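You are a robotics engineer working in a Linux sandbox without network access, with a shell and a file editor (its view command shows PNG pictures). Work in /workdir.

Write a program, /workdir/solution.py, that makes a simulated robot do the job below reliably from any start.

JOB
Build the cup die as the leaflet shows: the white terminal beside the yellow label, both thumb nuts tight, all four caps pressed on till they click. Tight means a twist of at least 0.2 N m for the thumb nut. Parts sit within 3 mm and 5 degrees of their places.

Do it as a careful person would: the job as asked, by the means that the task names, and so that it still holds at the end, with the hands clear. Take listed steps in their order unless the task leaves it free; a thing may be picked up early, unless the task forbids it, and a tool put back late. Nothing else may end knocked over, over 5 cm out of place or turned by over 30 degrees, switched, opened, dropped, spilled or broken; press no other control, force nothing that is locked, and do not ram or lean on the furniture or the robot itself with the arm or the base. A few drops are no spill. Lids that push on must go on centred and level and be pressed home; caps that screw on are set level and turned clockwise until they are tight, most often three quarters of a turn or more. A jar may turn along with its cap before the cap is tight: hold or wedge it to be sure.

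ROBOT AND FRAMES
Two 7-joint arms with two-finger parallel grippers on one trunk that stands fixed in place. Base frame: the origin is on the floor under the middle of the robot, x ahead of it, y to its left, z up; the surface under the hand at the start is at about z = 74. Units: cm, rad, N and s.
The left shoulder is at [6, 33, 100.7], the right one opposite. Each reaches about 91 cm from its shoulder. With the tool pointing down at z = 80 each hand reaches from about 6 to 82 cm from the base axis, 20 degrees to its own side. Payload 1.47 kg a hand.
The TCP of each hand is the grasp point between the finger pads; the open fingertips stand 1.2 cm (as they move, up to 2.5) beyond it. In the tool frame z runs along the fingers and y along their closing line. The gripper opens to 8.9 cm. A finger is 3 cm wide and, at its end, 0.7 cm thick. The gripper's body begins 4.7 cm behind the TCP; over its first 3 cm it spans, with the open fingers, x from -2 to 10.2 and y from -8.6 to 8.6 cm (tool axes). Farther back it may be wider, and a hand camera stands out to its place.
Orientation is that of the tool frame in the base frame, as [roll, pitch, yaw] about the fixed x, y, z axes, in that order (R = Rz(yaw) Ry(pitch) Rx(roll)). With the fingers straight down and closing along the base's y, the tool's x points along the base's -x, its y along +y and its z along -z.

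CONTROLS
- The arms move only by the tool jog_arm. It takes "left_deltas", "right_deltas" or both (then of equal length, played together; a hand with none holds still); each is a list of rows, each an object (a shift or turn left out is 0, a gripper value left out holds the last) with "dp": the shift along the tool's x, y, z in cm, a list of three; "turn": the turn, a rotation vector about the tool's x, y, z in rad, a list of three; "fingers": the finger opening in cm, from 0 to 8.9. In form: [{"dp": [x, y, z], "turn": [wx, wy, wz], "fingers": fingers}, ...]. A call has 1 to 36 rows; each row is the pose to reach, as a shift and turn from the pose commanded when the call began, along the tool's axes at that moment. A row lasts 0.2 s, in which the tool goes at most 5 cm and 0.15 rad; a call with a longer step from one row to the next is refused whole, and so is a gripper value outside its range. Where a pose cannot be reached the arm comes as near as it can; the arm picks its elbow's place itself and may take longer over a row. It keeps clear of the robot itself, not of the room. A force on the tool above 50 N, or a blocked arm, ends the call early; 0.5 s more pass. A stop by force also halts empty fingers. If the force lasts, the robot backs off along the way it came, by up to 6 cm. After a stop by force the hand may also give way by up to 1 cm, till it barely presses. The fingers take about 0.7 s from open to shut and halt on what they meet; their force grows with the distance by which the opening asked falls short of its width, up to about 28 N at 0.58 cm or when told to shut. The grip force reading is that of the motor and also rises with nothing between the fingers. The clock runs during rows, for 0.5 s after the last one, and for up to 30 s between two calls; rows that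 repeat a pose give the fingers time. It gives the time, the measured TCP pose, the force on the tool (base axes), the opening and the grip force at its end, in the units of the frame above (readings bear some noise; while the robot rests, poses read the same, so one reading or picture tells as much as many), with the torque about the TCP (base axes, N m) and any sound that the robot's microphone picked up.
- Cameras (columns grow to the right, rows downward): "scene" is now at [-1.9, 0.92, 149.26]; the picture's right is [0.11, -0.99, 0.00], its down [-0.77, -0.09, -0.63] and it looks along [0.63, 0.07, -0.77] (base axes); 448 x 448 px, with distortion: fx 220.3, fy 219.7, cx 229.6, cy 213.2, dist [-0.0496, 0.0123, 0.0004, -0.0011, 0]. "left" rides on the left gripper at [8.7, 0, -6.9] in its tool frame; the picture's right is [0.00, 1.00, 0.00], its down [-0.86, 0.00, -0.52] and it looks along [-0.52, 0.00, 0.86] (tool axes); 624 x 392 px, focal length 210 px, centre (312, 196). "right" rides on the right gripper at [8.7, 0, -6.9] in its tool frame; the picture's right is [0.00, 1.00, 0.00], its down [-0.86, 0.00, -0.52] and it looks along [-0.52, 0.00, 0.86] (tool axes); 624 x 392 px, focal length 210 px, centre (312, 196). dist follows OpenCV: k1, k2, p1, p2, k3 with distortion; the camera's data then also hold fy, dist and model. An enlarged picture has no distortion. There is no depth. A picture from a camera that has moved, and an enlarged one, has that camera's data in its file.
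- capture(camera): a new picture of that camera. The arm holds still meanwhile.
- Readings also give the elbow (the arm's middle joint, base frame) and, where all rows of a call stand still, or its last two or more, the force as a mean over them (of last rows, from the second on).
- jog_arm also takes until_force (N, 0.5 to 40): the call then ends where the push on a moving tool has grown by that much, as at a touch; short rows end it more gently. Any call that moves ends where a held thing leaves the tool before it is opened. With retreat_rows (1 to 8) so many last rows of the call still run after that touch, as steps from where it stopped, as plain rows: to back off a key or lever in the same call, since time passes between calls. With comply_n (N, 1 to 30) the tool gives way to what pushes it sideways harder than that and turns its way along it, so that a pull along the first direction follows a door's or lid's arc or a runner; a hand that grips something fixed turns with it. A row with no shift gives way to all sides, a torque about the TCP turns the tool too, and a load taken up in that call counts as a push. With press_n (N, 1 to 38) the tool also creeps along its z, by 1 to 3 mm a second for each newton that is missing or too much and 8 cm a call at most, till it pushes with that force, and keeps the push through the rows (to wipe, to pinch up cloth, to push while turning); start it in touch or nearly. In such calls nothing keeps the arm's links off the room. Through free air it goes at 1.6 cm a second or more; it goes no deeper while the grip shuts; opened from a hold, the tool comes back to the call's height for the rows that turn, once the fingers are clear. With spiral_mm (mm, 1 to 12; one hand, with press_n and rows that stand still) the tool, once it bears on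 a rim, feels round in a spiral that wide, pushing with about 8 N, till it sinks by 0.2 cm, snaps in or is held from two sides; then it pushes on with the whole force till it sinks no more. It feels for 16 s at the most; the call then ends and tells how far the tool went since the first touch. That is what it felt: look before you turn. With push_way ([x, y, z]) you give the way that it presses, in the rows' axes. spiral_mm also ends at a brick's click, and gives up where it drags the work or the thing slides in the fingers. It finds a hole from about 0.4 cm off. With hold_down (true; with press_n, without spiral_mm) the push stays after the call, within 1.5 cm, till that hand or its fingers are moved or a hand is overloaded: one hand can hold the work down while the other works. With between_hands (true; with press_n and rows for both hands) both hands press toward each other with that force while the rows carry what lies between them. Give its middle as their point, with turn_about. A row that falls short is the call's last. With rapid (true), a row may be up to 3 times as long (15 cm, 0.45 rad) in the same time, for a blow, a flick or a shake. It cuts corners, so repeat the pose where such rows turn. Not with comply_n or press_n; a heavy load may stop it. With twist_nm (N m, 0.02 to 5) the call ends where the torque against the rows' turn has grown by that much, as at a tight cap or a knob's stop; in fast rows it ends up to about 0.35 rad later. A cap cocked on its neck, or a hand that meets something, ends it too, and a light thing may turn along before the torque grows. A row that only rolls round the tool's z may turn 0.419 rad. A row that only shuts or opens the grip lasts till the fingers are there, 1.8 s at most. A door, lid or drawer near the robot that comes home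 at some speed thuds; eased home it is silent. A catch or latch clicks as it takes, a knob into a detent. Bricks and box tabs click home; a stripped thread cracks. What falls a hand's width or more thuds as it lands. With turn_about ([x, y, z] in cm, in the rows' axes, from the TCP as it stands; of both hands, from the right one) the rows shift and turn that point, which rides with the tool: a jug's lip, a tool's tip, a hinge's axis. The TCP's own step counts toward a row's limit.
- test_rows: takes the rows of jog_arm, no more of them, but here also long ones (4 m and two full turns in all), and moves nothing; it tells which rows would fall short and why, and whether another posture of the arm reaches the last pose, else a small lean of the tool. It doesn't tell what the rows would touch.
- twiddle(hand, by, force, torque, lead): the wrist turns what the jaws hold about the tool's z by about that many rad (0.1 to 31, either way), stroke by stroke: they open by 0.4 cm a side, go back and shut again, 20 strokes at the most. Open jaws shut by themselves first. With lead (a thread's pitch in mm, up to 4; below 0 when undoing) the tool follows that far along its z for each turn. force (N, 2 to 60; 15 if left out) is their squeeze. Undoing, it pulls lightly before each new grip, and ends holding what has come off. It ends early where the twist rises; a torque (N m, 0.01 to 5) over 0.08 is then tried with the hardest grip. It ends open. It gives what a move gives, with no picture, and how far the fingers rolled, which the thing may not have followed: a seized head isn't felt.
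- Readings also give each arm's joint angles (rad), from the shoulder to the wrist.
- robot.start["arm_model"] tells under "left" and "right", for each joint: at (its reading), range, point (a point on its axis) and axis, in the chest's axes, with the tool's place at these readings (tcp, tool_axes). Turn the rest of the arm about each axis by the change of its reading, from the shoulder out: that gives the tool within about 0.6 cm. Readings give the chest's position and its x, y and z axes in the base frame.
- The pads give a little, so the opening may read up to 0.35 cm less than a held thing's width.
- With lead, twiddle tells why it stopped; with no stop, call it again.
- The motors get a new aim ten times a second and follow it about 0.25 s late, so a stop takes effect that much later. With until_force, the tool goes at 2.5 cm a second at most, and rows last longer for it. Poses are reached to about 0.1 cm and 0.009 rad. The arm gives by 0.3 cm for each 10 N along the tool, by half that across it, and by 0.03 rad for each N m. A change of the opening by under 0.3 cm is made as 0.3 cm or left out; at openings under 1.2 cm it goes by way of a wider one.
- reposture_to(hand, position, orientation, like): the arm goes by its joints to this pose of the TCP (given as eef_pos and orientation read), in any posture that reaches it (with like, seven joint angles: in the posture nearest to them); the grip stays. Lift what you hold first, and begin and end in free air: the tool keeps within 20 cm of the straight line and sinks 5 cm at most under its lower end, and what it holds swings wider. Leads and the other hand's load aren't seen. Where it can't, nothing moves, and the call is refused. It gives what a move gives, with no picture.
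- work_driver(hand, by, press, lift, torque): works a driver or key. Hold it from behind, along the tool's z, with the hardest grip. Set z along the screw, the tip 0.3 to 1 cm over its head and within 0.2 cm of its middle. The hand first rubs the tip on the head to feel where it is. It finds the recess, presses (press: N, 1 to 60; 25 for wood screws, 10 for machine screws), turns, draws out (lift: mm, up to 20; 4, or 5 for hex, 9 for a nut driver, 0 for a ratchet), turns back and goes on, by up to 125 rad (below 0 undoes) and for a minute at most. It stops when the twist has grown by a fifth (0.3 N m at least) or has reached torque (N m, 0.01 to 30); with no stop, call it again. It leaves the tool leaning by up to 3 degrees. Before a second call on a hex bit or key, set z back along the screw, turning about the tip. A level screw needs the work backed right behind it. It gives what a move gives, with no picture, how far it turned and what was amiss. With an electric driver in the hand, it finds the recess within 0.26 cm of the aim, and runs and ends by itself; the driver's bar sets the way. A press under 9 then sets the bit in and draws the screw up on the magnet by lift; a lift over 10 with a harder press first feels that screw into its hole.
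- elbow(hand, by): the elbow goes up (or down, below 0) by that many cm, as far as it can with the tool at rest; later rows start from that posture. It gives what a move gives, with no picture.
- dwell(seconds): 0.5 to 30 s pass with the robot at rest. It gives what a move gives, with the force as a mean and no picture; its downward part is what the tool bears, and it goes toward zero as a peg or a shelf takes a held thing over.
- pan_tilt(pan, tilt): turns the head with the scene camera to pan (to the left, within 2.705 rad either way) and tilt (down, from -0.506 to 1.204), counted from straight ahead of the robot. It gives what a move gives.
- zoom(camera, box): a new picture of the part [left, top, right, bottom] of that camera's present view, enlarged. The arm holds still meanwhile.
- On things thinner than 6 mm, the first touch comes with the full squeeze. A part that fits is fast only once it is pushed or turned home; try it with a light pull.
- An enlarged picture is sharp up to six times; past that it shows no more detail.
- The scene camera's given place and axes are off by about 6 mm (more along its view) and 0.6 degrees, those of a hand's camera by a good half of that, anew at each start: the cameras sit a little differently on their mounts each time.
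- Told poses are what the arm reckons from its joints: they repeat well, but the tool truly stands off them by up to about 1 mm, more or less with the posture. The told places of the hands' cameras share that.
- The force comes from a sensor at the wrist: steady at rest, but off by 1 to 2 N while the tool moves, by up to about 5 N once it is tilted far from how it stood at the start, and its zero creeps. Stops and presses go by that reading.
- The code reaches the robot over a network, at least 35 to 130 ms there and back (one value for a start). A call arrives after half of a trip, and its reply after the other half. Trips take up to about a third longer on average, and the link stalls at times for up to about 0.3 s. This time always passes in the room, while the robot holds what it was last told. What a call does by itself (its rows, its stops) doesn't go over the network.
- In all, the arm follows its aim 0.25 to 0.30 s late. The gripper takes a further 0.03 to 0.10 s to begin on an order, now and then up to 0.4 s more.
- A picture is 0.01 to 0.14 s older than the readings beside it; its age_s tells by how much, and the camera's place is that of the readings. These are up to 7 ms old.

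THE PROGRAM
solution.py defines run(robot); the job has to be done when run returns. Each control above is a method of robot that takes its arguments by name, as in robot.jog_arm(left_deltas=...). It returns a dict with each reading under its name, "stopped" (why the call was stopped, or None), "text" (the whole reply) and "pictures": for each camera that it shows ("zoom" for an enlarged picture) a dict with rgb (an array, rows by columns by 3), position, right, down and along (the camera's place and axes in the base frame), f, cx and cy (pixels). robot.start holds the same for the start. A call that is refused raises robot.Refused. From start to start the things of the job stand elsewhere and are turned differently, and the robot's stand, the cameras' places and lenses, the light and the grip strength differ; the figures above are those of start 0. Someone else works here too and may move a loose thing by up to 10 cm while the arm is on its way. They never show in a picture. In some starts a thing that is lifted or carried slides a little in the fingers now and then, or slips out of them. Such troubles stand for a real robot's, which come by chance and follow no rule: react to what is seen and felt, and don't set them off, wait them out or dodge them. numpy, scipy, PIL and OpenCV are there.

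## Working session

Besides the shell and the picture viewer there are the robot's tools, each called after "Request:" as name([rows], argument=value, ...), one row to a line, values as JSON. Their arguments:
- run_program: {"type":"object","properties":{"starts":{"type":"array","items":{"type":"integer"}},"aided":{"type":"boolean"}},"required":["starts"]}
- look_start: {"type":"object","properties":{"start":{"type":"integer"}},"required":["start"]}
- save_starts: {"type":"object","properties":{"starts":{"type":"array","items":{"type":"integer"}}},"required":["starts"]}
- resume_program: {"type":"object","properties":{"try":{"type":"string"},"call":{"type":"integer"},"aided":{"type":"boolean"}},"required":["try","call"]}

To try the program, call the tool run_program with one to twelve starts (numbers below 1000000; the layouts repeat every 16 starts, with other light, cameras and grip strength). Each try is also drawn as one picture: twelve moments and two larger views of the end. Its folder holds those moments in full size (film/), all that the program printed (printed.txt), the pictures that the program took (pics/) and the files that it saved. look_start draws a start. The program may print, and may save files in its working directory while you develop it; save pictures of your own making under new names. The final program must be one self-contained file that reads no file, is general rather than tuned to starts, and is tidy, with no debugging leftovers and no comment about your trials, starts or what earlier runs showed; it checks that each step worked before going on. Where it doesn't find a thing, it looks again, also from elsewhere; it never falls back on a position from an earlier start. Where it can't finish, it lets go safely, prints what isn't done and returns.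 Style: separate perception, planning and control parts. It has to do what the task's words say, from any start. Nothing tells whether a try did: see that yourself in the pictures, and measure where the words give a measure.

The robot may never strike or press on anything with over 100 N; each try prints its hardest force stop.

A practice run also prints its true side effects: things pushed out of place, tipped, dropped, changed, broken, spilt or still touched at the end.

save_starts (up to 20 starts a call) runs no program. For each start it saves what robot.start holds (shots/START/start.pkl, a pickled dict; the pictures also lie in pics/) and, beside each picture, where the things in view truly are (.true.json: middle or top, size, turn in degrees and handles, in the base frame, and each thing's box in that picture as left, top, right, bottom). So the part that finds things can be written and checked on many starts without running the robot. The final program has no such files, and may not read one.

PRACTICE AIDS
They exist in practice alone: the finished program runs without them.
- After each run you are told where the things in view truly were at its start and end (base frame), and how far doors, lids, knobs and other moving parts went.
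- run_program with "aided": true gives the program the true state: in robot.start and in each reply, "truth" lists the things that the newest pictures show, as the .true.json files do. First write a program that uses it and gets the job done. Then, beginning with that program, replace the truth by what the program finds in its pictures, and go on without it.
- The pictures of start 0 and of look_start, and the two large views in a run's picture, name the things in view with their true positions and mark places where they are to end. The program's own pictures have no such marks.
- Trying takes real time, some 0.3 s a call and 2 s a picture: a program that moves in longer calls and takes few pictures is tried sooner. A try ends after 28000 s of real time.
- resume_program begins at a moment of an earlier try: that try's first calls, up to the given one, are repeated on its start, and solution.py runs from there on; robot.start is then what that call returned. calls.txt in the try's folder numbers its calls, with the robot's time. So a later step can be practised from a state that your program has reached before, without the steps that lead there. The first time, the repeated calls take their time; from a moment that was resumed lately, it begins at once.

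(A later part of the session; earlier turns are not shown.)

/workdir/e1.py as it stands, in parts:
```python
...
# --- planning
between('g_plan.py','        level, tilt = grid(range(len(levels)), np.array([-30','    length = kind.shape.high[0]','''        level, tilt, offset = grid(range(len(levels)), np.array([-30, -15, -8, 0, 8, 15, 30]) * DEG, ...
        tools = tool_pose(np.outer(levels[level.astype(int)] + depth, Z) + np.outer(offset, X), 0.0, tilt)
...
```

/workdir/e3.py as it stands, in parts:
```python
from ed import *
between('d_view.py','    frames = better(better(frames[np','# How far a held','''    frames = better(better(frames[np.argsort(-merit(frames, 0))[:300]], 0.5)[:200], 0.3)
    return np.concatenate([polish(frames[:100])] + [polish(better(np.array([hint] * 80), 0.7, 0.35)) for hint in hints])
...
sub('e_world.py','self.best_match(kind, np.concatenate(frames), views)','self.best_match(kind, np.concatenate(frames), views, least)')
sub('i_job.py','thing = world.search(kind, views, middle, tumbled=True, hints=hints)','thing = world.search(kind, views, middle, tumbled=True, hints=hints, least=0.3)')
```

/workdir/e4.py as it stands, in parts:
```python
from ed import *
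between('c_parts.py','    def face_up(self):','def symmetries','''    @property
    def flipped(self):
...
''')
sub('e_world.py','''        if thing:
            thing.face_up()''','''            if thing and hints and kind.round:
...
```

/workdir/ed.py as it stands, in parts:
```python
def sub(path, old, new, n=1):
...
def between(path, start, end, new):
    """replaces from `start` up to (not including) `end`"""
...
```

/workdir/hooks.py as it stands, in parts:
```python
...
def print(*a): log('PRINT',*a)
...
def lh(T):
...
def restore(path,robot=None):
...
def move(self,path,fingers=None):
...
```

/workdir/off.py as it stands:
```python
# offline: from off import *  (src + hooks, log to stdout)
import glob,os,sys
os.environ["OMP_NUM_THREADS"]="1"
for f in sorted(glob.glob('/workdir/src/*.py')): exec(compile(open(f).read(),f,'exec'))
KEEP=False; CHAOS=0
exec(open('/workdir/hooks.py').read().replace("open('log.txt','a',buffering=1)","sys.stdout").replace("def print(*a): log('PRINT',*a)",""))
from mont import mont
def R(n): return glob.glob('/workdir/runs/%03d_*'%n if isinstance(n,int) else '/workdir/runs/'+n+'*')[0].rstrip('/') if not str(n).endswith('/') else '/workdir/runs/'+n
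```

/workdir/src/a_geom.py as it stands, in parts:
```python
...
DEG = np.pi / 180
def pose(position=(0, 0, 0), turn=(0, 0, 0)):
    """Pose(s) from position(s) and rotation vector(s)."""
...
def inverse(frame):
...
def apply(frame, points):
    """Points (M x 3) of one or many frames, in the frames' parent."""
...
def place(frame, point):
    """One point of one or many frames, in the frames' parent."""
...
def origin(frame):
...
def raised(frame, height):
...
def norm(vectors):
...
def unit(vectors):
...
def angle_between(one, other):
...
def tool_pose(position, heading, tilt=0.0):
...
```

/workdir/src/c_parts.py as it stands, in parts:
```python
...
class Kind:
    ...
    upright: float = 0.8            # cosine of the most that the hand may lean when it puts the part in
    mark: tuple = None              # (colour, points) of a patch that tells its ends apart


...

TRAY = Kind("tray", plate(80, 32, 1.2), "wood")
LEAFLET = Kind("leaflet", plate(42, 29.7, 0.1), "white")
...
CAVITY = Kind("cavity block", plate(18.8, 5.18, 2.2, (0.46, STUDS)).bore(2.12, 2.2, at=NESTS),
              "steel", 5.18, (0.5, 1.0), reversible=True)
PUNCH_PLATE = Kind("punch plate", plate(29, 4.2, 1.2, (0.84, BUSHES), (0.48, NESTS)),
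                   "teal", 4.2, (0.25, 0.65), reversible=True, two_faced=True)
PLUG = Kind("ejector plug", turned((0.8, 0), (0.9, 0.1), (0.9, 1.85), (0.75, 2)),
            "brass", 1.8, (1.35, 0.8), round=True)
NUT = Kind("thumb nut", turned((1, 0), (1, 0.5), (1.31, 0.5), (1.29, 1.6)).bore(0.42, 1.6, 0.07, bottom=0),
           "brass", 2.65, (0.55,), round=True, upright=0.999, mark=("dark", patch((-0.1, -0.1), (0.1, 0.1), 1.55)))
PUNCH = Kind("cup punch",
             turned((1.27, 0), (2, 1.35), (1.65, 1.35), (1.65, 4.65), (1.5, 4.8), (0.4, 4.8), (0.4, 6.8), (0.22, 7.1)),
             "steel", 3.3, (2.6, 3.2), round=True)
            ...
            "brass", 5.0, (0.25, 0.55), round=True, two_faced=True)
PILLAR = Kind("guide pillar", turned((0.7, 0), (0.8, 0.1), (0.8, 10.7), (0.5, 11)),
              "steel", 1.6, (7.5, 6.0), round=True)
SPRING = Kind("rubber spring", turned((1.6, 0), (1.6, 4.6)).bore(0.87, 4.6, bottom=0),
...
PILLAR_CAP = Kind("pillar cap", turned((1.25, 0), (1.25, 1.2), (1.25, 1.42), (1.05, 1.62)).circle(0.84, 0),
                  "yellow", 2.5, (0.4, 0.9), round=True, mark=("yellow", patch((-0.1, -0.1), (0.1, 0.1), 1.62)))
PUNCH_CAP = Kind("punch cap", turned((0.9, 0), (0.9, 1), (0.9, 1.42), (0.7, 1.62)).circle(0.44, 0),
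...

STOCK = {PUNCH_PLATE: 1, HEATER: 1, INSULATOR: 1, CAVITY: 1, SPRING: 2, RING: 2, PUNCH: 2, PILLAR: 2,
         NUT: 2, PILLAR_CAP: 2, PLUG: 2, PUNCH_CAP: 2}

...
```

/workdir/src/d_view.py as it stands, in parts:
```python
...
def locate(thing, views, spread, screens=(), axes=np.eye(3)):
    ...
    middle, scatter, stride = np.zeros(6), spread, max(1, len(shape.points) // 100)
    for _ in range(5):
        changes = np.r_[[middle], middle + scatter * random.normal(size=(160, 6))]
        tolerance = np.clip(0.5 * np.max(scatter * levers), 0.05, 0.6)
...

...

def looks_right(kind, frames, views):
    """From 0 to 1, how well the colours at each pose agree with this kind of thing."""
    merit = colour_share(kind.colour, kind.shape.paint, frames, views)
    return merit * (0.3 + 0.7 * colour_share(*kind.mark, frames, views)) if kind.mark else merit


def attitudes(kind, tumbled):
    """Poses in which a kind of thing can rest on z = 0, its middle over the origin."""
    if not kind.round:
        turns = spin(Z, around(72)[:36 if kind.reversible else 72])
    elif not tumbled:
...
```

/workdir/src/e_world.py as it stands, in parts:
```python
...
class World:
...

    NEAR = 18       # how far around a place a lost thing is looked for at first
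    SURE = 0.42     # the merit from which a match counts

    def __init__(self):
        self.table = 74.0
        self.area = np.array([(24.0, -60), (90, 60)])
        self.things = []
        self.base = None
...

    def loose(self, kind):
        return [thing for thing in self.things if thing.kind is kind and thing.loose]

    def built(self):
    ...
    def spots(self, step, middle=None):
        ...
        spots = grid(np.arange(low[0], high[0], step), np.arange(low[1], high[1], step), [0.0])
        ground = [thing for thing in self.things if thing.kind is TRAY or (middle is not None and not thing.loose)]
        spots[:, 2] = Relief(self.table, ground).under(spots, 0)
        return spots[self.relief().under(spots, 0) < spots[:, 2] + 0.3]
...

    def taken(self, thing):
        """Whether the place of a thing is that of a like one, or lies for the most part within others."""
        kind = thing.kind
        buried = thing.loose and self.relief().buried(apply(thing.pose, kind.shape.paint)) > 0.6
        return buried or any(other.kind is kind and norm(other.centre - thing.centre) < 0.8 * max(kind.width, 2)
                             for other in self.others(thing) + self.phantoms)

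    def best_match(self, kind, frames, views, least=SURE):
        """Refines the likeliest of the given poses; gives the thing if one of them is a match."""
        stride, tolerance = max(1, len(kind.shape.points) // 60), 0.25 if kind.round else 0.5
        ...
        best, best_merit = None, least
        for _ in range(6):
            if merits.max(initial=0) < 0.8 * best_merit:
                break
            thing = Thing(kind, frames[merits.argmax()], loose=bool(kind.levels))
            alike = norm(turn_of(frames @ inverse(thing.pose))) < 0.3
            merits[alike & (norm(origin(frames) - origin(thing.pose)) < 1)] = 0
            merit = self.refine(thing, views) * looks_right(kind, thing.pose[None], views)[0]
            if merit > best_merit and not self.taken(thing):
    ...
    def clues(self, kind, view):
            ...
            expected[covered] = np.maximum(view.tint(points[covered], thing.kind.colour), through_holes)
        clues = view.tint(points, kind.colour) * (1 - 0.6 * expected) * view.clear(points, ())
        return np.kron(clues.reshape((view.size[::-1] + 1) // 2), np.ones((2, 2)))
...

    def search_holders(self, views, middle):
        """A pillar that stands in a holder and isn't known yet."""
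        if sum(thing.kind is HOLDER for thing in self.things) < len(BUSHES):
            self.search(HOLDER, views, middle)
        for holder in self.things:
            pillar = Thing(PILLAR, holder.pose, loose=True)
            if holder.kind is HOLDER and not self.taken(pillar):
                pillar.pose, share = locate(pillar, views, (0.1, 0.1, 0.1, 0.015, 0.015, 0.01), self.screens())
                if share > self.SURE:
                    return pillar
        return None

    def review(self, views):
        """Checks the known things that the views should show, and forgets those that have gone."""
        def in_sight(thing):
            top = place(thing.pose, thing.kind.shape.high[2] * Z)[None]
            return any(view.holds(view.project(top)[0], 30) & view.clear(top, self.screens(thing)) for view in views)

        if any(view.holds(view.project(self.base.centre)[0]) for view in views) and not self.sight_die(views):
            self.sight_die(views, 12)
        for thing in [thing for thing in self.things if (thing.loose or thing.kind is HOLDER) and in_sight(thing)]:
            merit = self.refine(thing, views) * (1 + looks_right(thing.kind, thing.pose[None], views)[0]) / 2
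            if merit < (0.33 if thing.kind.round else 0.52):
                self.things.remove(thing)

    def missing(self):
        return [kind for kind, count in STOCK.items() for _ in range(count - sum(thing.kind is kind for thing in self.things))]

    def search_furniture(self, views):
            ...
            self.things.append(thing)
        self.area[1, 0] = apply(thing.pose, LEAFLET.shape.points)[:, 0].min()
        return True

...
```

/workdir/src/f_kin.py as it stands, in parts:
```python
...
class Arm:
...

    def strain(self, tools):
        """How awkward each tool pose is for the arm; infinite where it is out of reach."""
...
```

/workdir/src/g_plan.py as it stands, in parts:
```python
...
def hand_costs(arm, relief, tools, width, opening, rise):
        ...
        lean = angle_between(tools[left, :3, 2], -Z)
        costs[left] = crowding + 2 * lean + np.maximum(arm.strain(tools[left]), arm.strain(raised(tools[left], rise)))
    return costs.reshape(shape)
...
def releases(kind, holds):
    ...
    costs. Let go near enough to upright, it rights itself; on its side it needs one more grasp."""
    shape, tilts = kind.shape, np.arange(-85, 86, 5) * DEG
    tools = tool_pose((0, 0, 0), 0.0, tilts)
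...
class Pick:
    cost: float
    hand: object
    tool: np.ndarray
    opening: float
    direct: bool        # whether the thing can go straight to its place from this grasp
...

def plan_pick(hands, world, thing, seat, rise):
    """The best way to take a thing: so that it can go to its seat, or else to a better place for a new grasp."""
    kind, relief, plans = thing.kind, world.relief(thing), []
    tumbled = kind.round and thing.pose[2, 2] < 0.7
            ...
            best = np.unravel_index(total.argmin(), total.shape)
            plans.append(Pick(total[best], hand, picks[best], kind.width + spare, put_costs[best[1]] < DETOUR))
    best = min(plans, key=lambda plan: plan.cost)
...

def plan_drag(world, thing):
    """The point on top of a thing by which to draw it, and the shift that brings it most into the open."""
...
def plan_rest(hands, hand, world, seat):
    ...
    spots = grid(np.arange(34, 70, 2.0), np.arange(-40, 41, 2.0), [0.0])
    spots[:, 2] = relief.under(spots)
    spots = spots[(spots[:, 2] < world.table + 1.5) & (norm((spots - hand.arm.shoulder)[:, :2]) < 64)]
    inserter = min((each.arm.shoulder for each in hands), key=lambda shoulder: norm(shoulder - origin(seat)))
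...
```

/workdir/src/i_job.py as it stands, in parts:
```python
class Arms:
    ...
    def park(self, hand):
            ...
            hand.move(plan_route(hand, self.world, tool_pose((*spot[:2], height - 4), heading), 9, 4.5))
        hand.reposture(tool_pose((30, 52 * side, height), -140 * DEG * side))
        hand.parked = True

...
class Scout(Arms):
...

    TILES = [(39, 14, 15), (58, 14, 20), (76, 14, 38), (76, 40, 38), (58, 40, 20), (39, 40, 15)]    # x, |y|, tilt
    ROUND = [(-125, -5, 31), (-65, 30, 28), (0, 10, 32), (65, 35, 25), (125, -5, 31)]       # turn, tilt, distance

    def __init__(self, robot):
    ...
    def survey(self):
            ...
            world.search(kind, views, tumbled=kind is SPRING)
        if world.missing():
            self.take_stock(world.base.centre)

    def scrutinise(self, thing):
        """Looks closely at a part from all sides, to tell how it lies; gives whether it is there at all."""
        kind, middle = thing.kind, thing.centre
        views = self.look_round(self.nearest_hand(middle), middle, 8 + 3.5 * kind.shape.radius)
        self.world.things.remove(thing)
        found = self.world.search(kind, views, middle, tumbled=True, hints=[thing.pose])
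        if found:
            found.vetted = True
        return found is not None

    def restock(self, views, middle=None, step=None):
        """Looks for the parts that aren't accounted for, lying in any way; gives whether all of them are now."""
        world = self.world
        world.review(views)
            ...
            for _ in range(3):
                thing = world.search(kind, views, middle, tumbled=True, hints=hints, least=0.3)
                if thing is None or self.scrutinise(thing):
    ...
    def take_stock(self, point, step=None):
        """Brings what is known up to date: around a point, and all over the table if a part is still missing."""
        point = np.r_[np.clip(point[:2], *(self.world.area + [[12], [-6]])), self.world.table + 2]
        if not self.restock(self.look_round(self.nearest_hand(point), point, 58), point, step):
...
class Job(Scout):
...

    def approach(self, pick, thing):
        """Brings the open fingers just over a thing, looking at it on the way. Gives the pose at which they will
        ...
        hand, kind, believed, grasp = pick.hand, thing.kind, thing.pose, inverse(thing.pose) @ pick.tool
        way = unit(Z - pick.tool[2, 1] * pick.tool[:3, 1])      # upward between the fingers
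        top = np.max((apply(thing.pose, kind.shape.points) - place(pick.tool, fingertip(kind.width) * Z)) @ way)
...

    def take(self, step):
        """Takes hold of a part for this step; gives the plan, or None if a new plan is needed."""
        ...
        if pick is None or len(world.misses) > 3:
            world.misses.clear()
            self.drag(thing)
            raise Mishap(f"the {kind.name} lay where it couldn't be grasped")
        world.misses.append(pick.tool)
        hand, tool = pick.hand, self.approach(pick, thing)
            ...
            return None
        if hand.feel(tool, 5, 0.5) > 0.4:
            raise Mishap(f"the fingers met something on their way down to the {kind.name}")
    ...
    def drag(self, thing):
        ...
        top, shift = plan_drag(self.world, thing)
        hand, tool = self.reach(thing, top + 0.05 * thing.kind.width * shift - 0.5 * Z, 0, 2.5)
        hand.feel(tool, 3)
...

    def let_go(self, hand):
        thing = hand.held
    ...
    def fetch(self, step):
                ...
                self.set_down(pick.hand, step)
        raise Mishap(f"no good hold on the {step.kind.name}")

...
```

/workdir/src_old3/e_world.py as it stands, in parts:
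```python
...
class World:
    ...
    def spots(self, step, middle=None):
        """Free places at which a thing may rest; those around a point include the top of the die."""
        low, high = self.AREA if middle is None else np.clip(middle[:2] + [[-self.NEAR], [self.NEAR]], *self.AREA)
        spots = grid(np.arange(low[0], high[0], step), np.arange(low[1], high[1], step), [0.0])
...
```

View /workdir/v/m.jpg

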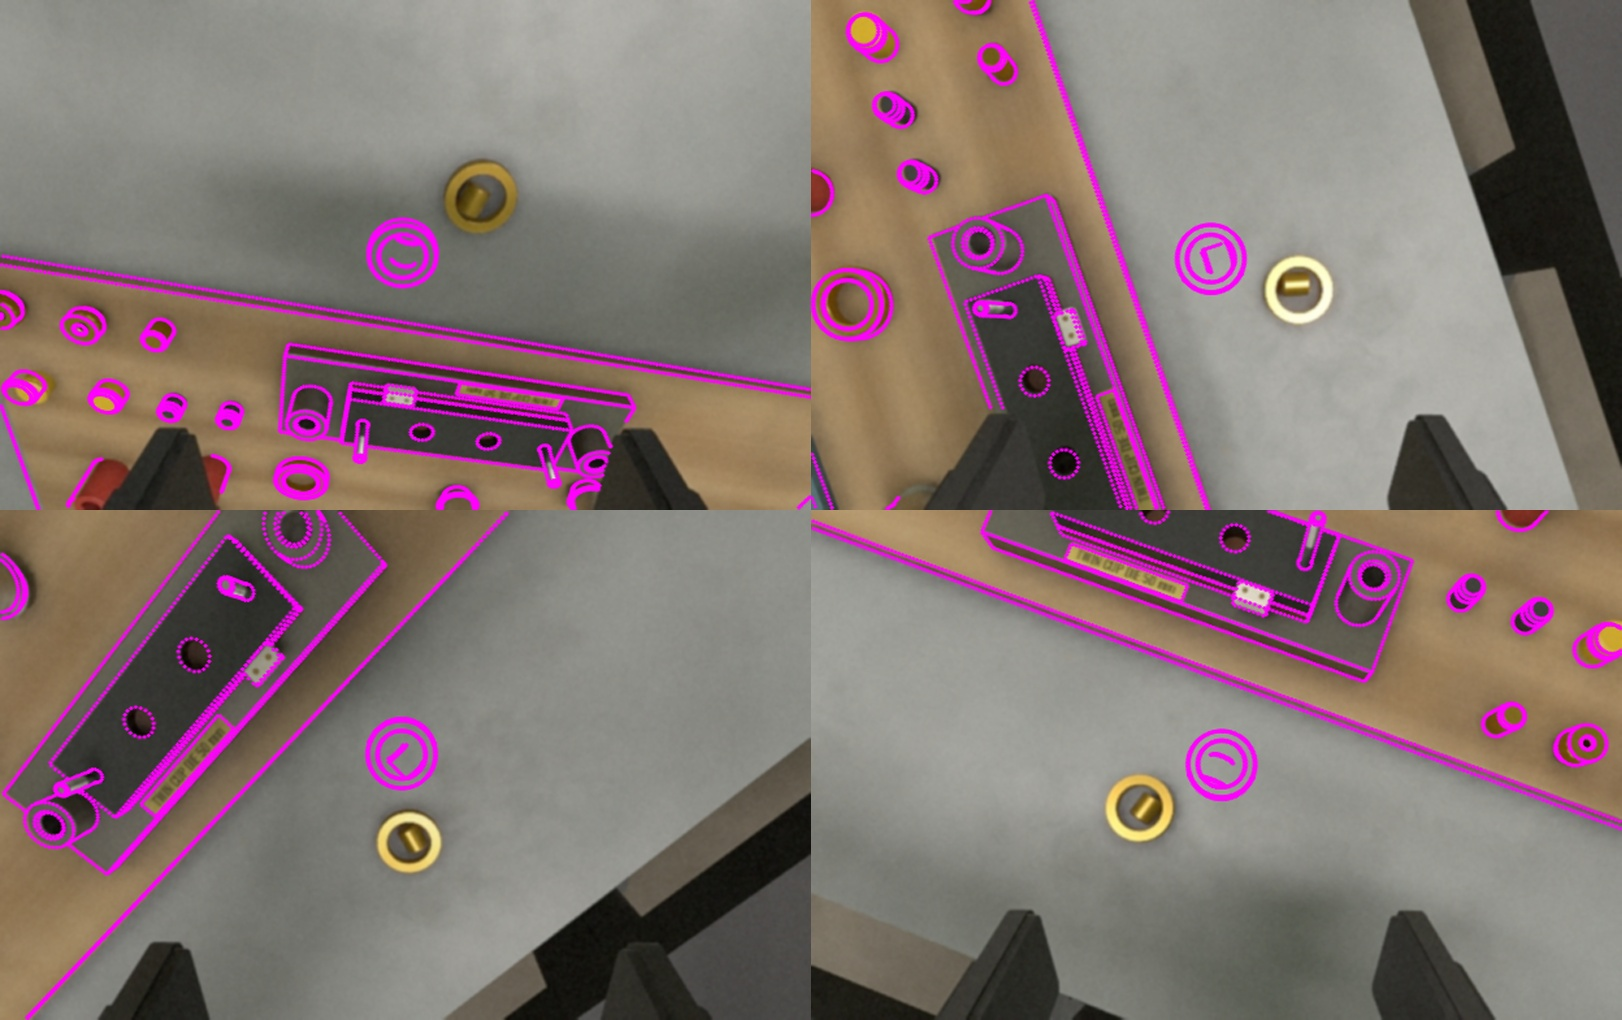

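```bash
cd /workdir; rm -rf src_old4; cp -r src src_old4; python - <<'E'
from ed import *
# ---- parts
sub('c_parts.py','''    mark: tuple = None              # (colour, points) of a patch that tells its ends apart''',
 '''    mark: tuple = None              # a colour, and patches of which one shows it; tells ends and kinds apart''')
sub('c_parts.py','''turned((0.8, 0), (0.9, 0.1), (0.9, 1.85), (0.75, 2)),
            "brass", 1.8, (1.35, 0.8), round=True)''','''turned((0.76, 0), (0.9, 0.15), (0.9, 1.85), (0.76, 2)),
            "brass", 1.8, (1.35, 0.8), round=True, two_faced=True)''')
between('c_parts.py','NUT = Kind','PUNCH = Kind','''NUT = Kind("thumb nut",
           turned((0.75, 0), (0.75, 0.5), (1.31, 0.5), (1.29, 1.6)).bore(0.42, 1.6, 0.07, bottom=0),
           "brass", 2.65, (0.55,), round=True, upright=0.999, mark=("dark", dot(1.55), dot(0.05)))
''')
sub('c_parts.py','''turned((0.7, 0), (0.8, 0.1), (0.8, 10.7), (0.5, 11)),
              "steel", 1.6, (7.5, 6.0), round=True)''','''turned((0.65, 0), (0.8, 0.15), (0.8, 10.7), (0.5, 11)).circle(0.8, 2.7),
              "steel", 1.6, (7.5, 6.0), round=True, mark=("dark", np.r_[dot(0.6), dot(1.6)]))''')
sub('c_parts.py','''mark=("yellow", patch((-0.1, -0.1), (0.1, 0.1), 1.62)))''','''mark=("yellow", dot(1.62)))''')
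sub('c_parts.py','''TRAY = Kind(''','''def dot(z):
    return patch((-0.1, -0.1), (0.1, 0.1), z)


TRAY = Kind(''')
sub('c_parts.py','5.18, (0.5, 1.0), reversible=True)','5.18, (0.5, 1.0, 1.7), reversible=True)')
sub('c_parts.py','''STOCK = {PUNCH_PLATE: 1, HEATER: 1, INSULATOR: 1, CAVITY: 1, SPRING: 2, RING: 2, PUNCH: 2, PILLAR: 2,
         NUT: 2, PILLAR_CAP: 2, PLUG: 2, PUNCH_CAP: 2}''','''# The loose parts, those that are easiest to tell first.
STOCK = {PUNCH_PLATE: 1, HEATER: 1, INSULATOR: 1, CAVITY: 1, SPRING: 2, RING: 2, PUNCH: 2, NUT: 2,
         PILLAR_CAP: 2, PLUG: 2, PUNCH_CAP: 2, PILLAR: 2}''')
# ---- view
between('d_view.py','def looks_right','def attitudes','''def looks_right(kind, frames, views):
    """From 0 to 1, how well the colours at each pose agree with this kind of thing."""
    merit = colour_share(kind.colour, kind.shape.paint, frames, views)
    if kind.mark:
        colour, *patches = kind.mark
        merit *= 0.3 + 0.7 * np.max([colour_share(colour, points, frames, views) for points in patches], 0)
    return merit


''')
# ---- world
sub('e_world.py','''    NEAR = 18       # how far around a place a lost thing is looked for at first
    SURE = 0.42     # the merit from which a match counts
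''','''    AREA = np.array([(17.0, -60), (90, 60)])
    NEAR = 18       # how far around a place a lost thing is looked for at first
    LIKELY = 0.3    # the merit from which a match is worth a closer look
    SURE = 0.42     # and that from which it counts
    PROVEN = 0.62   # the share of a thing's outline that close views from all sides have to bear out
''')
sub('e_world.py','''        self.area = np.array([(24.0, -60), (90, 60)])\n''','')
sub('e_world.py','''        self.area[1, 0] = apply(thing.pose, LEAFLET.shape.points)[:, 0].min()\n''','')
sub('e_world.py','self.area','self.AREA',0)
sub('e_world.py','''    def loose(self, kind):
        return [thing for thing in self.things if thing.kind is kind and thing.loose]
''','''    def all(self, kind):
        return [thing for thing in self.things if thing.kind is kind]

    def loose(self, kind):
        return [thing for thing in self.all(kind) if thing.loose]
''')
sub('e_world.py','''        ground = [thing for thing in self.things if thing.kind is TRAY or (middle is not None and not thing.loose)]
''','''        ground = self.all(TRAY) + ([] if middle is None else self.built())
''')
between('e_world.py','    def taken','    def best_match','''    def taken(self, thing):
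        """Whether the place of a thing is that of a like one, lies mostly within others, or on the leaflet."""
        kind = thing.kind
        buried = thing.loose and self.relief().buried(apply(thing.pose, kind.shape.paint)) > 0.6
        drawn = Relief(self.table, self.all(LEAFLET)).under(thing.centre, 0) > self.table + 0.1
        return buried or drawn or any(other.kind is kind and norm(other.centre - thing.centre) < 0.8 * max(kind.width, 2)
                                      for other in self.others(thing) + self.phantoms)

''')
sub('e_world.py','(1 - 0.6 * expected) * view.clear(points, ())','(1 - 0.6 * expected) * view.clear(points, self.all(LEAFLET))')
between('e_world.py','    def search_holders','    def missing','''    def search_holders(self, views, middle):
        """A pillar that stands in a holder and isn't known yet. Both mirror the tray, so their edges are faint."""
        if len(self.all(HOLDER)) < STOCK[PILLAR]:
            self.search(HOLDER, views, middle, least=self.LIKELY)
        for holder in self.all(HOLDER):
            pillar = Thing(PILLAR, holder.pose, loose=True)
            if not self.taken(pillar):
                pillar.pose, share = locate(pillar, views, (0.1, 0.1, 0.1, 0.015, 0.015, 0.01), self.screens())
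                if share > 0.36:
                    return pillar
        return None

    def review(self, views):
        """Checks the known things that the views should show, and forgets those that have gone."""
        def in_sight(thing):
            top = place(thing.pose, thing.kind.shape.high[2] * Z)[None]
            return any(view.holds(view.project(top)[0], 30) & view.clear(top, self.built()) for view in views)

        if any(view.holds(view.project(self.base.centre)[0]) for view in views) and not self.sight_die(views):
            self.sight_die(views, 12)
        for thing in [thing for thing in self.things if (thing.loose or thing.kind is HOLDER) and in_sight(thing)]:
            kind, share = thing.kind, self.refine(thing, views)
            colour = colour_share(kind.colour, kind.shape.paint, thing.pose[None], views)[0]
            if share * (1 + colour) / 2 < (0.33 if kind.round else 0.52):
                self.things.remove(thing)

''')
sub('e_world.py','''range(count - sum(thing.kind is kind for thing in self.things))]''','''range(count - len(self.all(kind)))]''')
# ---- kinematics
between('f_kin.py','    def strain',None,'''    def strain(self, tools, relief=None):
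        """How awkward each tool pose is for the arm; infinite where it is out of reach, or where the wrist would
        stand straight, or come near the other arm's stand or the things on the table."""
        joints, reached, places = self.solve(tools)
        _, _, _, elbow, swivel, bend, roll = joints.T
        wrist, roll = places[:, 5], np.abs(roll)
        reached &= (elbow < 2.75) & (np.abs(swivel) < 2.0) & (bend > 0.2) & (roll < 2.75)
        reached &= (norm((wrist - self.shoulder * (1, -1, 1))[:, :2]) > 28) & (norm(wrist[:, :2]) > 20)
        if relief:
            reached &= wrist[:, 2] > relief.under(wrist, 5) + 10
        excess = [2 * (0.85 - elbow), 2 * (elbow - 2.5), 2 * (0.5 - bend), 1.5 * (roll - 2.2)]
        return np.where(reached, np.maximum(excess, 0).sum(0) + 0.05 * roll, np.inf)
''')
# ---- planning
sub('g_plan.py','''        costs[left] = crowding + 2 * lean + np.maximum(arm.strain(tools[left]), arm.strain(raised(tools[left], rise)))''',
'''        strain = np.maximum(arm.strain(tools[left], relief), arm.strain(raised(tools[left], rise)))
        costs[left] = crowding + 2 * lean + strain''')
sub('g_plan.py','np.arange(-85, 86, 5) * DEG','np.arange(-65, 66, 5) * DEG')
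sub('g_plan.py','''    cost: float
    hand: object
''','''    cost: float
    thing: Thing
    hand: object
''')
sub('g_plan.py','def plan_pick(hands, world, thing, seat, rise):','def plan_pick(hands, world, thing, seat, rise, without=()):')
sub('g_plan.py','kind, relief, plans = thing.kind, world.relief(thing), []','kind, relief, plans = thing.kind, world.relief(thing, *without), []')
sub('g_plan.py','plans.append(Pick(total[best], hand,','plans.append(Pick(total[best], thing, hand,')
sub('g_plan.py','def plan_drag(','''def plan_clearing(hands, world, thing, seat):
    """If loose things keep the fingers from a part, a way to take the nearest of them; else None."""
    def gap(other):
        points = [apply(each.pose, each.kind.shape.skin(1.0)) for each in (thing, other)]
        return norm(points[0][:, None] - points[1]).min()

    near = sorted((other for other in world.others(thing) if other.loose and gap(other) < 4), key=gap)
    if near and plan_pick(hands, world, thing, seat, 0, near):
        for other in near:
            pick = plan_pick(hands, world, other, seat, 0)
            if pick:
                return replace(pick, direct=False)
    return None


def plan_drag(''')
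sub('g_plan.py','''    spots[:, 2] = relief.under(spots)
    spots = spots[(spots[:, 2] < world.table + 1.5) & (norm((spots - hand.arm.shoulder)[:, :2]) < 64)]''',
'''    spots[:, 2] = Relief(world.table, world.all(TRAY)).under(spots)
    spots = spots[(relief.under(spots) < spots[:, 2] + 0.1) & (norm((spots - hand.arm.shoulder)[:, :2]) < 64)]''')
# ---- job
sub('i_job.py','''        hand.reposture(tool_pose((30, 52 * side, height), -140 * DEG * side))
        hand.parked = True''','''        goal = tool_pose((30, 52 * side, height), -140 * DEG * side)
        try:
            hand.reposture(goal)
        except Mishap:
            hand.move(plan_route(hand, self.world, goal, 9, 4.5))
            hand.reposture(goal)
        hand.parked = True''')
sub('i_job.py','''    TILES = [(39, 14, 15), (58, 14, 20), (76, 14, 38), (76, 40, 38), (58, 40, 20), (39, 40, 15)]    # x, |y|, tilt
    ROUND = [(-125, -5, 31), (-65, 30, 28), (0, 10, 32), (65, 35, 25), (125, -5, 31)]       # turn, tilt, distance
''','''    # Looks that cover half of the table (x, |y|, tilt), and looks all round a place (turn, tilt, distance).
    TILES = [(27, 14, 15), (39, 14, 15), (58, 14, 20), (76, 14, 38), (76, 40, 38), (58, 40, 20), (36, 40, 15)]
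    ROUND = [(-125, -5, 31), (-65, 30, 28), (0, 10, 32), (65, 35, 25), (125, -5, 31)]
''')
sub('i_job.py','''        if world.missing():
            self.take_stock(world.base.centre)
''','''        if world.missing():
            self.restock(self.sweep())
''')
between('i_job.py','        self.world.things.remove(thing)\n        found =','    def restock','''        world.things.remove(thing)
        found = world.search(kind, views, middle, tumbled=True, hints=[thing.pose], least=world.LIKELY)
        if found:
            found.vetted = edge_share(kind.shape, found.pose[None], views, 0.07, world.screens(found))[0] > world.PROVEN
            if not found.vetted:
                world.things.remove(found)
        return bool(found and found.vetted)

''')
sub('i_job.py','''        kind, middle = thing.kind, thing.centre
        views = self.look_round''','''        world, kind, middle = self.world, thing.kind, thing.centre
        views = self.look_round''')
sub('i_job.py','hints=hints, least=0.3)','hints=hints, least=world.LIKELY)')
sub('i_job.py','self.world.area','World.AREA')
between('i_job.py','    def approach','        way = unit(Z - pick','''    def approach(self, pick):
        """Brings the open fingers just over a thing, looking at it on the way. Gives the pose at which they will
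        grasp it, or None if it doesn't lie quite as it was thought to."""
        hand, thing = pick.hand, pick.thing
        kind, believed, grasp = thing.kind, thing.pose, inverse(thing.pose) @ pick.tool
''')
between('i_job.py','    def take(self','        if hand.feel(tool, 5, 0.5) > 0.4','''    def choose(self, step):
        """The plan for taking a part for this step, or else for taking a thing that lies in its way."""
        kind, world, seat = step.kind, self.world, self.world.seat(step)
        if not world.loose(kind):
            raise Mishap(f"no {kind.name} was found")
        thing = min(world.loose(kind), key=lambda thing: norm(thing.centre - origin(seat)))
        pick = plan_pick(self.hands, world, thing, seat, step.depth + 2.5) or plan_clearing(self.hands, world, thing, seat)
        self.focus = thing.centre
        if pick is None or len(world.misses) > 3:
            world.misses.clear()
            self.drag(thing)
            raise Mishap(f"the {kind.name} lay where it couldn't be grasped")
        return pick

    def take(self, pick):
        """Takes hold of a thing; gives False if a new plan is needed for that."""
        hand, thing, kind, world = pick.hand, pick.thing, pick.thing.kind, self.world
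        world.misses.append(pick.tool)
        tool = self.approach(pick)
        if tool is None:
            world.misses.pop()
            return False
''')
sub('i_job.py','''        world.misses.clear()
        return pick

    def reach''','''        world.misses.clear()
        return True

    def reach''')
between('i_job.py','        hand, tool = self.reach(thing, top +','    def let_go','''        self.focus = thing.centre + shift / 2
        try:
            hand, tool = self.reach(thing, top + 0.05 * thing.kind.width * shift - 0.5 * Z, 0, 2.5)
        finally:
            self.world.things.remove(thing)
        hand.feel(tool, 3)
        hand.follow(straight(hand.tool, pose(shift) @ hand.tool, 0.3), press_n=5 if thing.kind.round else 12)
        hand.resync()

''')
between('i_job.py','        for _ in range(5):\n            pick = self.take','        raise Mishap(f"no good hold','''        for _ in range(6):
            pick = self.choose(step)
            if self.take(pick):
                if pick.direct:
                    return pick.hand
                self.set_down(pick.hand, step)
''')
E
grep -n "area\|plan_pick\|plan_drag" hooks.py t*.py | cut -c1-140; python t11.py
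```

```text
hooks.py:80:wrapf('plan_pick',lambda r,dt,hands,w,t,*a: log('   plan_pick %s %.1fs'%(r and '%s cost %.1f direct %s %s hold %s'%(r.hand.side,
hooks.py:105:    job.world.__dict__.pop('area',None); return job
hooks.py:145:wrapf('plan_drag',lambda r,dt,*a: log('   plan_drag',*r))
t15.py:15:    W=job.world; W.area=np.array([(24.,-60),(90,60)]); W.phantoms=[]
t2.py:11:        pick=plan_pick(job.hands,W,thing,W.seat(step),step.depth+2.5)
t8.py:10:        if 'plan_pick' in l: pick=True
[285, 287, 289, 291, 293]
   refine thumb nut merit 0.65 at [42.51 -25.96 74.71] lean 0.0
0.6500339511753125 [0.9] [np.float64(0.54), np.float64(0.85), np.float64(0.56), np.float64(0.77), np.float64(0.54)] [np.float64(0.38), np.float64(0.7), np.float64(0.38), np.float64(0.53), np.float64(0.39)]
   refine thumb nut merit 0.93 at [42.51 -25.98 74.71] lean 180.0
0.9307785112035457 [0.93] [np.float64(0.95), np.float64(0.87), np.float64(0.97), np.float64(0.9), np.float64(0.96)] [np.float64(0.84), np.float64(0.69), np.float64(0.9), np.float64(0.75), np.float64(0.89)]
```

```bash
cd /workdir; cat t2.py; cat lay.py | head -30
```

```text
# offline regrasp planning: each kind in each attitude
from off import *
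import time,sys
import off; off.LOG=open('/dev/null','w')
job=restore(R(17)+'/ck/198.pkl'); W=job.world
job.sweeps=1
def show(T): return lh(T)
def sim(step,thing):
    out=[]
    for it in range(5):
        pick=plan_pick(job.hands,W,thing,W.seat(step),step.depth+2.5)
        if pick is None: out.append('NOPICK'); break
        h=pick.hand; out.append('%s c%.0f l%.0f'%(h.side[0],pick.cost,angle_between(pick.tool[:3,2],-Z)/DEG))
        if pick.direct: out.append('OK'); break
        h.held,h.hold,h.tool=thing,inverse(pick.tool)@thing.pose,pick.tool
        t=time.time(); rest=plan_rest(job.hands,h,W,W.seat(step)); h.held=None
        if rest is None: out.append('NOREST'); break
        h.tool=rest@inverse(h.hold); thing.pose=rest; out.append('%s ax%.0f t%.0f h%.0f %.0fs'%(origin(rest)[:2].astype(int),angle_between(rest[:3,2],Z)/DEG,np.arcsin(h.tool[2,0])/DEG,lean_and_heading(h.tool)[1]/DEG,time.time()-t)); thing.pose=W.settled(thing)
        if thing.kind.reversible and thing.pose[2,2]<-.7: thing.pose=thing.flipped().pose
    return ' > '.join(out)
seen=set()
allthings=list(W.things)
for i,step in enumerate(leaflet()):
    k=step.kind
    if k in seen or (len(sys.argv)>1 and k.name not in sys.argv[1:]): continue
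    seen.add(k)
    W.things=[t for t in allthings if not t.kind.levels or t.loose]+[Thing(s.kind,W.seat(s)) for s in leaflet()[:i]]
    A=attitudes(k,True)
    if not k.round: continue
    cases=[A[-1],A[-7]]+([A[1]] if k.round and not k.reversible else [])
    for spot in ((44,0,74),(62,28,75.2))[int(os.environ.get('S',0)):][:1]:
      for a in cases:
        t=Thing(k,pose(spot)@a,True); W.things.append(t)
        print(k.name[:9],'ax%.0f:'%(angle_between(a[:3,2],Z)/DEG),sim(step,t),flush=True); W.things.remove(t)
import json,glob,pickle
for s in range(16):
    T={}
    for c in ('scene','left','right'):
        d=json.load(open(f'shots/{s}/pics/000_{c}.true.json'))
        for t in d['things']:
            T[(t['name'],tuple(t['centre']))]=t
    st=pickle.load(open(f'shots/{s}/start.pkl','rb'))
    print('== start',s,len(T),st['left_eef_pos'],st['right_eef_pos'],st['head pan, tilt'],st['pictures']['scene']['position'],st['pictures']['scene']['f'],st['pictures']['left']['f'],st['pictures']['right']['f'], st['chest position'])
    for k in sorted(T):
        t=T[k]; print('   %-17s'%t['name'],t['centre'],'yaw',t['yaw'],'tilt',t['tilt'],t['foot_top_z'], t['size'] if s==0 else '', {a:b for a,b in t.items() if a not in('name','centre','yaw','tilt','foot_top_z','size','box')} or '')
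```

```bash
cd /workdir; python lay.py | grep -E "== start|spring" | awk '/== start/{s=$3} /spring/{print s,$0}' | grep -v "tilt 0" ; cat > t16.py <<'E'
from t15 import *
def sim(job,step,thing):
    W=job.world; out=[]
    for it in range(5):
        pick=plan_pick(job.hands,W,thing,W.seat(step),step.depth+2.5)
        if pick is None: out.append('NOPICK'); break
        h=pick.hand; out.append('%s c%.1f l%.0f'%(h.side[0],pick.cost,angle_between(pick.tool[:3,2],-Z)/DEG))
        if pick.direct: return (it>0 or pick.cost>2.5) and ' > '.join(out)
        h.held,h.hold,h.tool=thing,inverse(pick.tool)@thing.pose,pick.tool
        rest=plan_rest(job.hands,h,W,W.seat(step)); h.held=None
        if rest is None: out.append('NOREST'); break
        h.tool=rest@inverse(h.hold); thing.pose=rest; out.append('%s ax%.0f t%.0f h%.0f'%(origin(rest)[:2].astype(int),angle_between(rest[:3,2],Z)/DEG,np.arcsin(h.tool[2,0])/DEG,lean_and_heading(h.tool)[1]/DEG)); thing.pose=W.settled(thing); thing.face_up()
    return 'FAIL '+' > '.join(out)
if __name__=='__main__':
  for run in sys.argv[1:]:
    job=restore(sorted(glob.glob(R(run+'/')+'/ck/*.pkl'),key=lambda f:int(os.path.basename(f)[:-4]))[0]); W=job.world
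    for step in leaflet():
        if not W.loose(step.kind): print(run,'no',step.name); continue
        t=min(W.loose(step.kind),key=lambda t:norm(t.centre-origin(W.seat(step)))); c=t.centre
        r=sim(job,step,t)
        if r: print(run,step.name,c.round(0),r,flush=True)
        t.pose=W.seat(step); t.loose=False
E
python t16.py 020_start1 020_start3 023_start26 & python t16.py 020_start13 024_start28 024_start24 ; wait
```

```text
3    rubber spring     [81.6, -35.5, 75.5] yaw 94.0 tilt 90 [73.6, 77.5]  
10    rubber spring     [83.0, -45.0, 75.5] yaw -96.0 tilt 90 [73.3, 77.8]  
15    rubber spring     [74.2, -40.3, 75.6] yaw 176.0 tilt 90 [73.5, 77.7]  Traceback (most recent call last):
  File "/workdir/t16.py", line 20, in <module>
    r=sim(job,step,t)
  File "/workdir/t16.py", line 5, in sim
    pick=plan_pick(job.hands,W,thing,W.seat(step),step.depth+2.5)
  File "<string>", line 67, in g
  File "/workdir/src/g_plan.py", line 120, in plan_pick
    repeats = sum(np.abs(picks - miss).sum((-2, -1)) < 2 for miss in world.misses)
                                                                     ^^^^^^^^^^^^
AttributeError: 'World' object has no attribute 'misses'
Traceback (most recent call last):
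  File "/workdir/t16.py", line 20, in <module>
    r=sim(job,step,t)
  File "/workdir/t16.py", line 5, in sim
    pick=plan_pick(job.hands,W,thing,W.seat(step),step.depth+2.5)
  File "<string>", line 67, in g
  File "/workdir/src/g_plan.py", line 120, in plan_pick
    repeats = sum(np.abs(picks - miss).sum((-2, -1)) < 2 for miss in world.misses)
                                                                     ^^^^^^^^^^^^
AttributeError: 'World' object has no attribute 'misses'
```

```bash
cd /workdir; sed -i 's/; W=job.world\n    for step/XX/; s/^    for step in leaflet():/    W.misses=[]\n    for step in leaflet():/' t16.py; (python t16.py 020_start1 020_start3 023_start26 & python t16.py 020_start13 024_start28 024_start24 ; wait); python lay.py | awk '/== start/{s=$3} (s==10||s==15) && /spring|cap|nut|pillar|plug|ring/{print s,$0}' | cut -c1-70
```

```text
020_start1 no right ejector plug
020_start1 punch plate [80. -5. 76.] r c10.7 l31 > [ 68 -18] ax0 t30 h-89 > r c0.9 l0
024_start28 punch plate [80.  3. 76.] FAIL NOPICK
020_start3 right rubber spring [ 81. -36.  76.] r c8.3 l30 > [ 65 -35] ax165 t-45 h105 > r c1.3 l0
020_start3 punch plate [74. -2. 76.] r c3.7 l16
020_start3 left punch cap [ 55. -20.  76.] r c3.1 l15
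023_start26 heater plate [59. 16. 76.] l c2.7 l0
024_start24 punch plate [79.  3. 76.] l c16.5 l30 > [64 26] ax0 t-30 h-76 > l c0.2 l0
023_start26 no right guide pillar
023_start26 right rubber spring [ 83. -45.  76.] r c7.8 l30 > [ 66 -39] ax165 t-45 h90 > r c0.4 l0
024_start24 left punch cap [ 59. -16.  76.] r c2.7 l8
10    draw ring         [65.5, -24.7, 75.7] yaw -90.0 tilt 0 [75.2, 76
10    draw ring         [65.5, -16.5, 75.7] yaw -90.0 tilt 0 [75.2, 76
10    ejector plug      [42.4, -16.0, 75.0] yaw -51.0 tilt 0 [74.0, 76
10    ejector plug      [49.5, -37.0, 76.2] yaw -90.0 tilt 0 [75.2, 77
10    guide pillar      [73.5, -41.5, 80.7] yaw -90.0 tilt 0 [75.2, 86
10    guide pillar      [73.5, -34.5, 80.7] yaw -90.0 tilt 0 [75.2, 86
10    punch cap         [57.5, -31.5, 76.0] yaw 90.0 tilt 0 [75.2, 76.
10    rubber spring     [66.0, -33.5, 77.5] yaw -90.0 tilt 0 [75.2, 79
10    rubber spring     [83.0, -45.0, 75.5] yaw -96.0 tilt 90 [73.3, 7
10    thumb nut         [49.5, -42.5, 76.0] yaw 90.0 tilt 0 [75.2, 76.
15    draw ring         [70.5, -9.7, 75.7] yaw -90.0 tilt 0 [75.2, 76.
15    draw ring         [70.5, -1.5, 75.7] yaw -90.0 tilt 0 [75.2, 76.
15    ejector plug      [45.1, -0.3, 75.0] yaw 77.0 tilt 0 [74.0, 76.0
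15    ejector plug      [54.5, -22.0, 76.2] yaw -90.0 tilt 0 [75.2, 77
15    guide pillar      [78.5, -26.5, 80.7] yaw -90.0 tilt 0 [75.2, 86
15    guide pillar      [78.5, -19.5, 80.7] yaw -90.0 tilt 0 [75.2, 86
15    punch cap         [65.4, -15.5, 76.0] yaw -150.0 tilt 0 [75.2, 7
15    rubber spring     [71.0, -18.5, 77.5] yaw -90.0 tilt 0 [75.2, 79
15    rubber spring     [74.2, -40.3, 75.6] yaw 176.0 tilt 90 [73.5, 7
15    thumb nut         [54.5, -27.5, 76.0] yaw 90.0 tilt 0 [75.2, 76.
```

```bash
cd /workdir; grep -A12 "=== punch plate" runs/024_start24/log.txt | grep -E "plan_p" | head; grep -A22 "=== punch plate" runs/02[012]_start1/log.txt | grep -E "plan_p" | head; cat > t17.py <<'E'
from t16 import *
for run in ('024_start28','024_start24','020_start1'):
    job=restore(sorted(glob.glob(R(run+'/')+'/ck/*.pkl'),key=lambda f:int(os.path.basename(f)[:-4]))[0]); W=job.world; W.misses=[]
    for step in leaflet():
        if step.kind is PUNCH_PLATE: break
        if W.loose(step.kind): t=min(W.loose(step.kind),key=lambda t:norm(t.centre-origin(W.seat(step)))); t.pose=W.seat(step); t.loose=False
    t=W.loose(PUNCH_PLATE)[0]; tools,costs=grasps(PUNCH_PLATE); picks=(t.pose@symmetries(PUNCH_PLATE)[:,None]@tools).reshape(-1,4,4); costs=np.r_[costs,costs]
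    print(run,t.centre,[ (x.kind.name,x.centre.round(0)) for x in W.things if x.centre[0]>72])
    for h in job.hands:
        j,ok,pl=h.arm.solve(picks); j2,ok2,_=h.arm.solve(raised(picks,5)); st=h.arm.strain(picks); hc=hand_costs(h.arm,W.relief(t),picks,4.2,5.6,5)
        print(h.side,ok.sum(),(ok&ok2).sum(),np.isfinite(st).sum(),np.isfinite(hc).sum())
        for i in np.flatnonzero(ok&ok2)[np.argsort(costs[ok&ok2])][:6]: print('   ',lh(picks[i]),j[i],'%.1f %.1f %.1f'%(costs[i],st[i],hc[i]))
E
python t17.py
```

```text
   plan_pick left cost 18.4 direct False p[79.52 12.35 78.46] head 89 tilt 30 hold [6.37 0.28 7.43] 1.5s
   plan_pick left cost 1.2 direct True p[67.56 20.39 77.94] head -69 tilt 0 hold [-0.75 0. 2.62] 1.0s
   plan_put p[58.5 3.81 87.13] head -90 tilt -0 c0.1 0.1s
runs/020_start1/log.txt-   plan_pick right cost 10.4 direct False p[79.46 -11.3 78.51] head -89 tilt 30 hold [3.86 -0.28 5.98] 0.5s
runs/020_start1/log.txt-   plan_put p[42.05 -8.32 77.37] head -90 tilt 30 c2.3 1.5s
runs/020_start1/log.txt-   plan_pick left cost 8.5 direct False p[84.77 59.97 77.08] head -180 tilt 45 hold [0.75 0. 4.97] 0.3s
runs/020_start1/log.txt-   plan_pick left cost 3.3 direct True p[81.71 60. 77.15] head -180 tilt 30 hold [-1.06 0. 2.91] 0.4s
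runs/020_start1/log.txt-   plan_pick left cost 5.2 direct True p[83.07 60.01 77.15] head -180 tilt 30 hold [1.45 -0. 4.36] 0.3s
runs/021_start1/log.txt-   plan_pick right cost 9.3 direct False p[79.38 -11.16 78.74] head -89 tilt 30 hold [3.76 -0. 6.16] 1.2s
runs/022_start1/log.txt-   plan_pick left cost 6.4 direct True p[64.76 -1.77 83.87] head -124 tilt -42 hold [-1.83 0. 3.93] 1.2s
runs/022_start1/log.txt-   plan_put p[58.59 0.71 87.8 ] head -91 tilt -15 c1.2 0.1s
runs/022_start1/log.txt-   plan_pick left cost 5.3 direct True p[64.49 -2.22 83.94] head 56 tilt 28 hold [2.15 -0. 3.02] 1.2s
runs/022_start1/log.txt-   plan_put p[58.48 0.25 87.54] head 90 tilt 0 c0.6 0.1s
024_start28 [79.52  2.89 75.63] [('leaflet', array([93.,  2., 87.])), ('punch plate', array([80.,  3., 76.])), ('pillar holder', array([ 78., -20.,  77.])), ('pillar holder', array([ 78., -27.,  77.]))]
left 28 28 28 0
    p[79.52  4.03 77.61] head 86 tilt 44 [ 0.2   1.39  0.    0.57  0.88  1.04 -1.86] 3.3 0.7 inf
    p[79.52  4.03 78.01] head 86 tilt 44 [ 0.2   1.38  0.    0.58  0.88  1.04 -1.86] 3.5 0.6 inf
    p[79.52  6.32 77.68] head 87 tilt 29 [ 0.24  1.28  0.    0.7   0.58  0.96 -1.68] 4.2 0.4 inf
    p[79.52  6.32 77.68] head -93 tilt -29 [0.24 1.28 0.   0.7  0.58 0.96 1.47] 4.2 0.4 inf
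    p[79.52  6.32 78.08] head 87 tilt 29 [ 0.24  1.27  0.    0.7   0.58  0.96 -1.67] 4.4 0.4 inf
    p[79.52  6.32 78.08] head -93 tilt -29 [0.24 1.27 0.   0.7  0.58 0.96 1.47] 4.4 0.4 inf
right 10 10 10 0
    p[79.51 -3.44 78.07] head 93 tilt -30 [0.27 1.36 0.   0.55 0.55 0.99 1.55] 5.7 0.7 inf
    p[79.51 -3.44 78.07] head -87 tilt 30 [ 0.27  1.35  0.    0.55  0.56  0.99 -1.6 ] 5.7 0.7 inf
    p[79.5  -4.05 77.6 ] head -86 tilt 44 [ 0.2   1.38  0.    0.59  0.89  1.03 -1.87] 5.9 0.6 inf
    p[79.5  -4.05 78.  ] head -86 tilt 44 [ 0.2   1.36  0.    0.61  0.89  1.03 -1.86] 6.1 0.6 inf
    p[79.5  -6.34 77.66] head -87 tilt 30 [ 0.24  1.27  0.    0.71  0.59  0.95 -1.68] 6.8 0.4 inf
    p[79.5  -6.34 77.66] head 93 tilt -30 [0.24 1.27 0.   0.71 0.59 0.95 1.46] 6.8 0.3 inf
024_start24 [79.46  3.02 75.84] [('leaflet', array([91., 22., 87.])), ('punch plate', array([79.,  3., 76.])), ('pillar holder', array([ 79., -19.,  77.])), ('pillar holder', array([ 79., -26.,  77.]))]
left 39 37 39 2
    p[79.46  3.56 77.89] head 88 tilt 30 [ 0.27  1.34  0.    0.58  0.56  0.98 -1.6 ] 2.9 0.6 inf
    p[79.46  3.56 77.89] head -92 tilt -30 [0.27 1.35 0.   0.57 0.56 0.98 1.54] 2.9 0.6 inf
    p[79.46  3.56 78.29] head 88 tilt 30 [ 0.27  1.33  0.    0.58  0.56  0.98 -1.6 ] 3.1 0.6 inf
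    p[79.46  3.56 78.29] head -92 tilt -30 [0.27 1.34 0.   0.58 0.56 0.98 1.54] 3.1 0.6 inf
    p[79.46  4.17 77.82] head 86 tilt 44 [ 0.2   1.36  0.    0.62  0.9   1.02 -1.87] 3.3 0.6 inf
    p[79.46  4.17 78.22] head 86 tilt 44 [ 0.2   1.35  0.    0.63  0.9   1.02 -1.87] 3.5 0.5 inf
right 8 8 8 0
    p[79.49 -3.92 77.84] head -86 tilt 44 [ 0.2   1.38  0.    0.58  0.88  1.04 -1.86] 5.9 0.6 inf
    p[79.48 -3.92 78.24] head -86 tilt 44 [ 0.2   1.37  0.    0.59  0.88  1.04 -1.86] 6.1 0.6 inf
    p[79.49 -6.21 77.9 ] head -87 tilt 29 [ 0.24  1.27  0.    0.7   0.58  0.96 -1.67] 6.8 0.4 inf
    p[79.49 -6.21 77.9 ] head 93 tilt -29 [0.24 1.27 0.   0.7  0.58 0.96 1.47] 6.8 0.4 inf
    p[79.49 -6.21 78.3 ] head 93 tilt -29 [0.24 1.26 0.   0.7  0.58 0.96 1.47] 7.0 0.4 inf
    p[79.49 -6.21 78.3 ] head -87 tilt 29 [ 0.24  1.26  0.    0.71  0.58  0.96 -1.67] 7.0 0.4 inf
020_start1 [79.54 -4.95 75.9 ] [('leaflet', array([91., 13., 87.])), ('punch plate', array([80., -5., 76.])), ('pillar holder', array([ 79., -32.,  77.])), ('pillar holder', array([ 79., -25.,  77.]))]
left 1 1 1 0
    p[79.65  4.88 78.35] head 85 tilt 44 [ 0.19  1.39  0.    0.55  0.87  1.07 -1.85] 7.4 0.7 inf
right 54 54 54 6
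    p[79.53 -5.5  77.94] head 92 tilt -30 [0.25 1.28 0.   0.7  0.59 0.94 1.48] 2.9 0.4 inf
    p[79.53 -5.5  77.94] head -88 tilt 30 [ 0.25  1.27  0.    0.7   0.59  0.94 -1.66] 2.9 0.4 inf
    p[79.53 -5.5  78.34] head 92 tilt -30 [0.25 1.27 0.   0.7  0.59 0.95 1.49] 3.1 0.4 inf
    p[79.53 -5.5  78.34] head -88 tilt 30 [ 0.25  1.27  0.    0.71  0.59  0.95 -1.66] 3.1 0.4 inf
    p[79.52 -6.1  77.87] head -87 tilt 45 [ 0.18  1.31  0.    0.7   0.92  1.02 -1.92] 3.3 0.4 inf
    p[79.52 -6.11 78.27] head -87 tilt 45 [ 0.18  1.3   0.    0.71  0.92  1.02 -1.92] 3.5 0.4 inf
```

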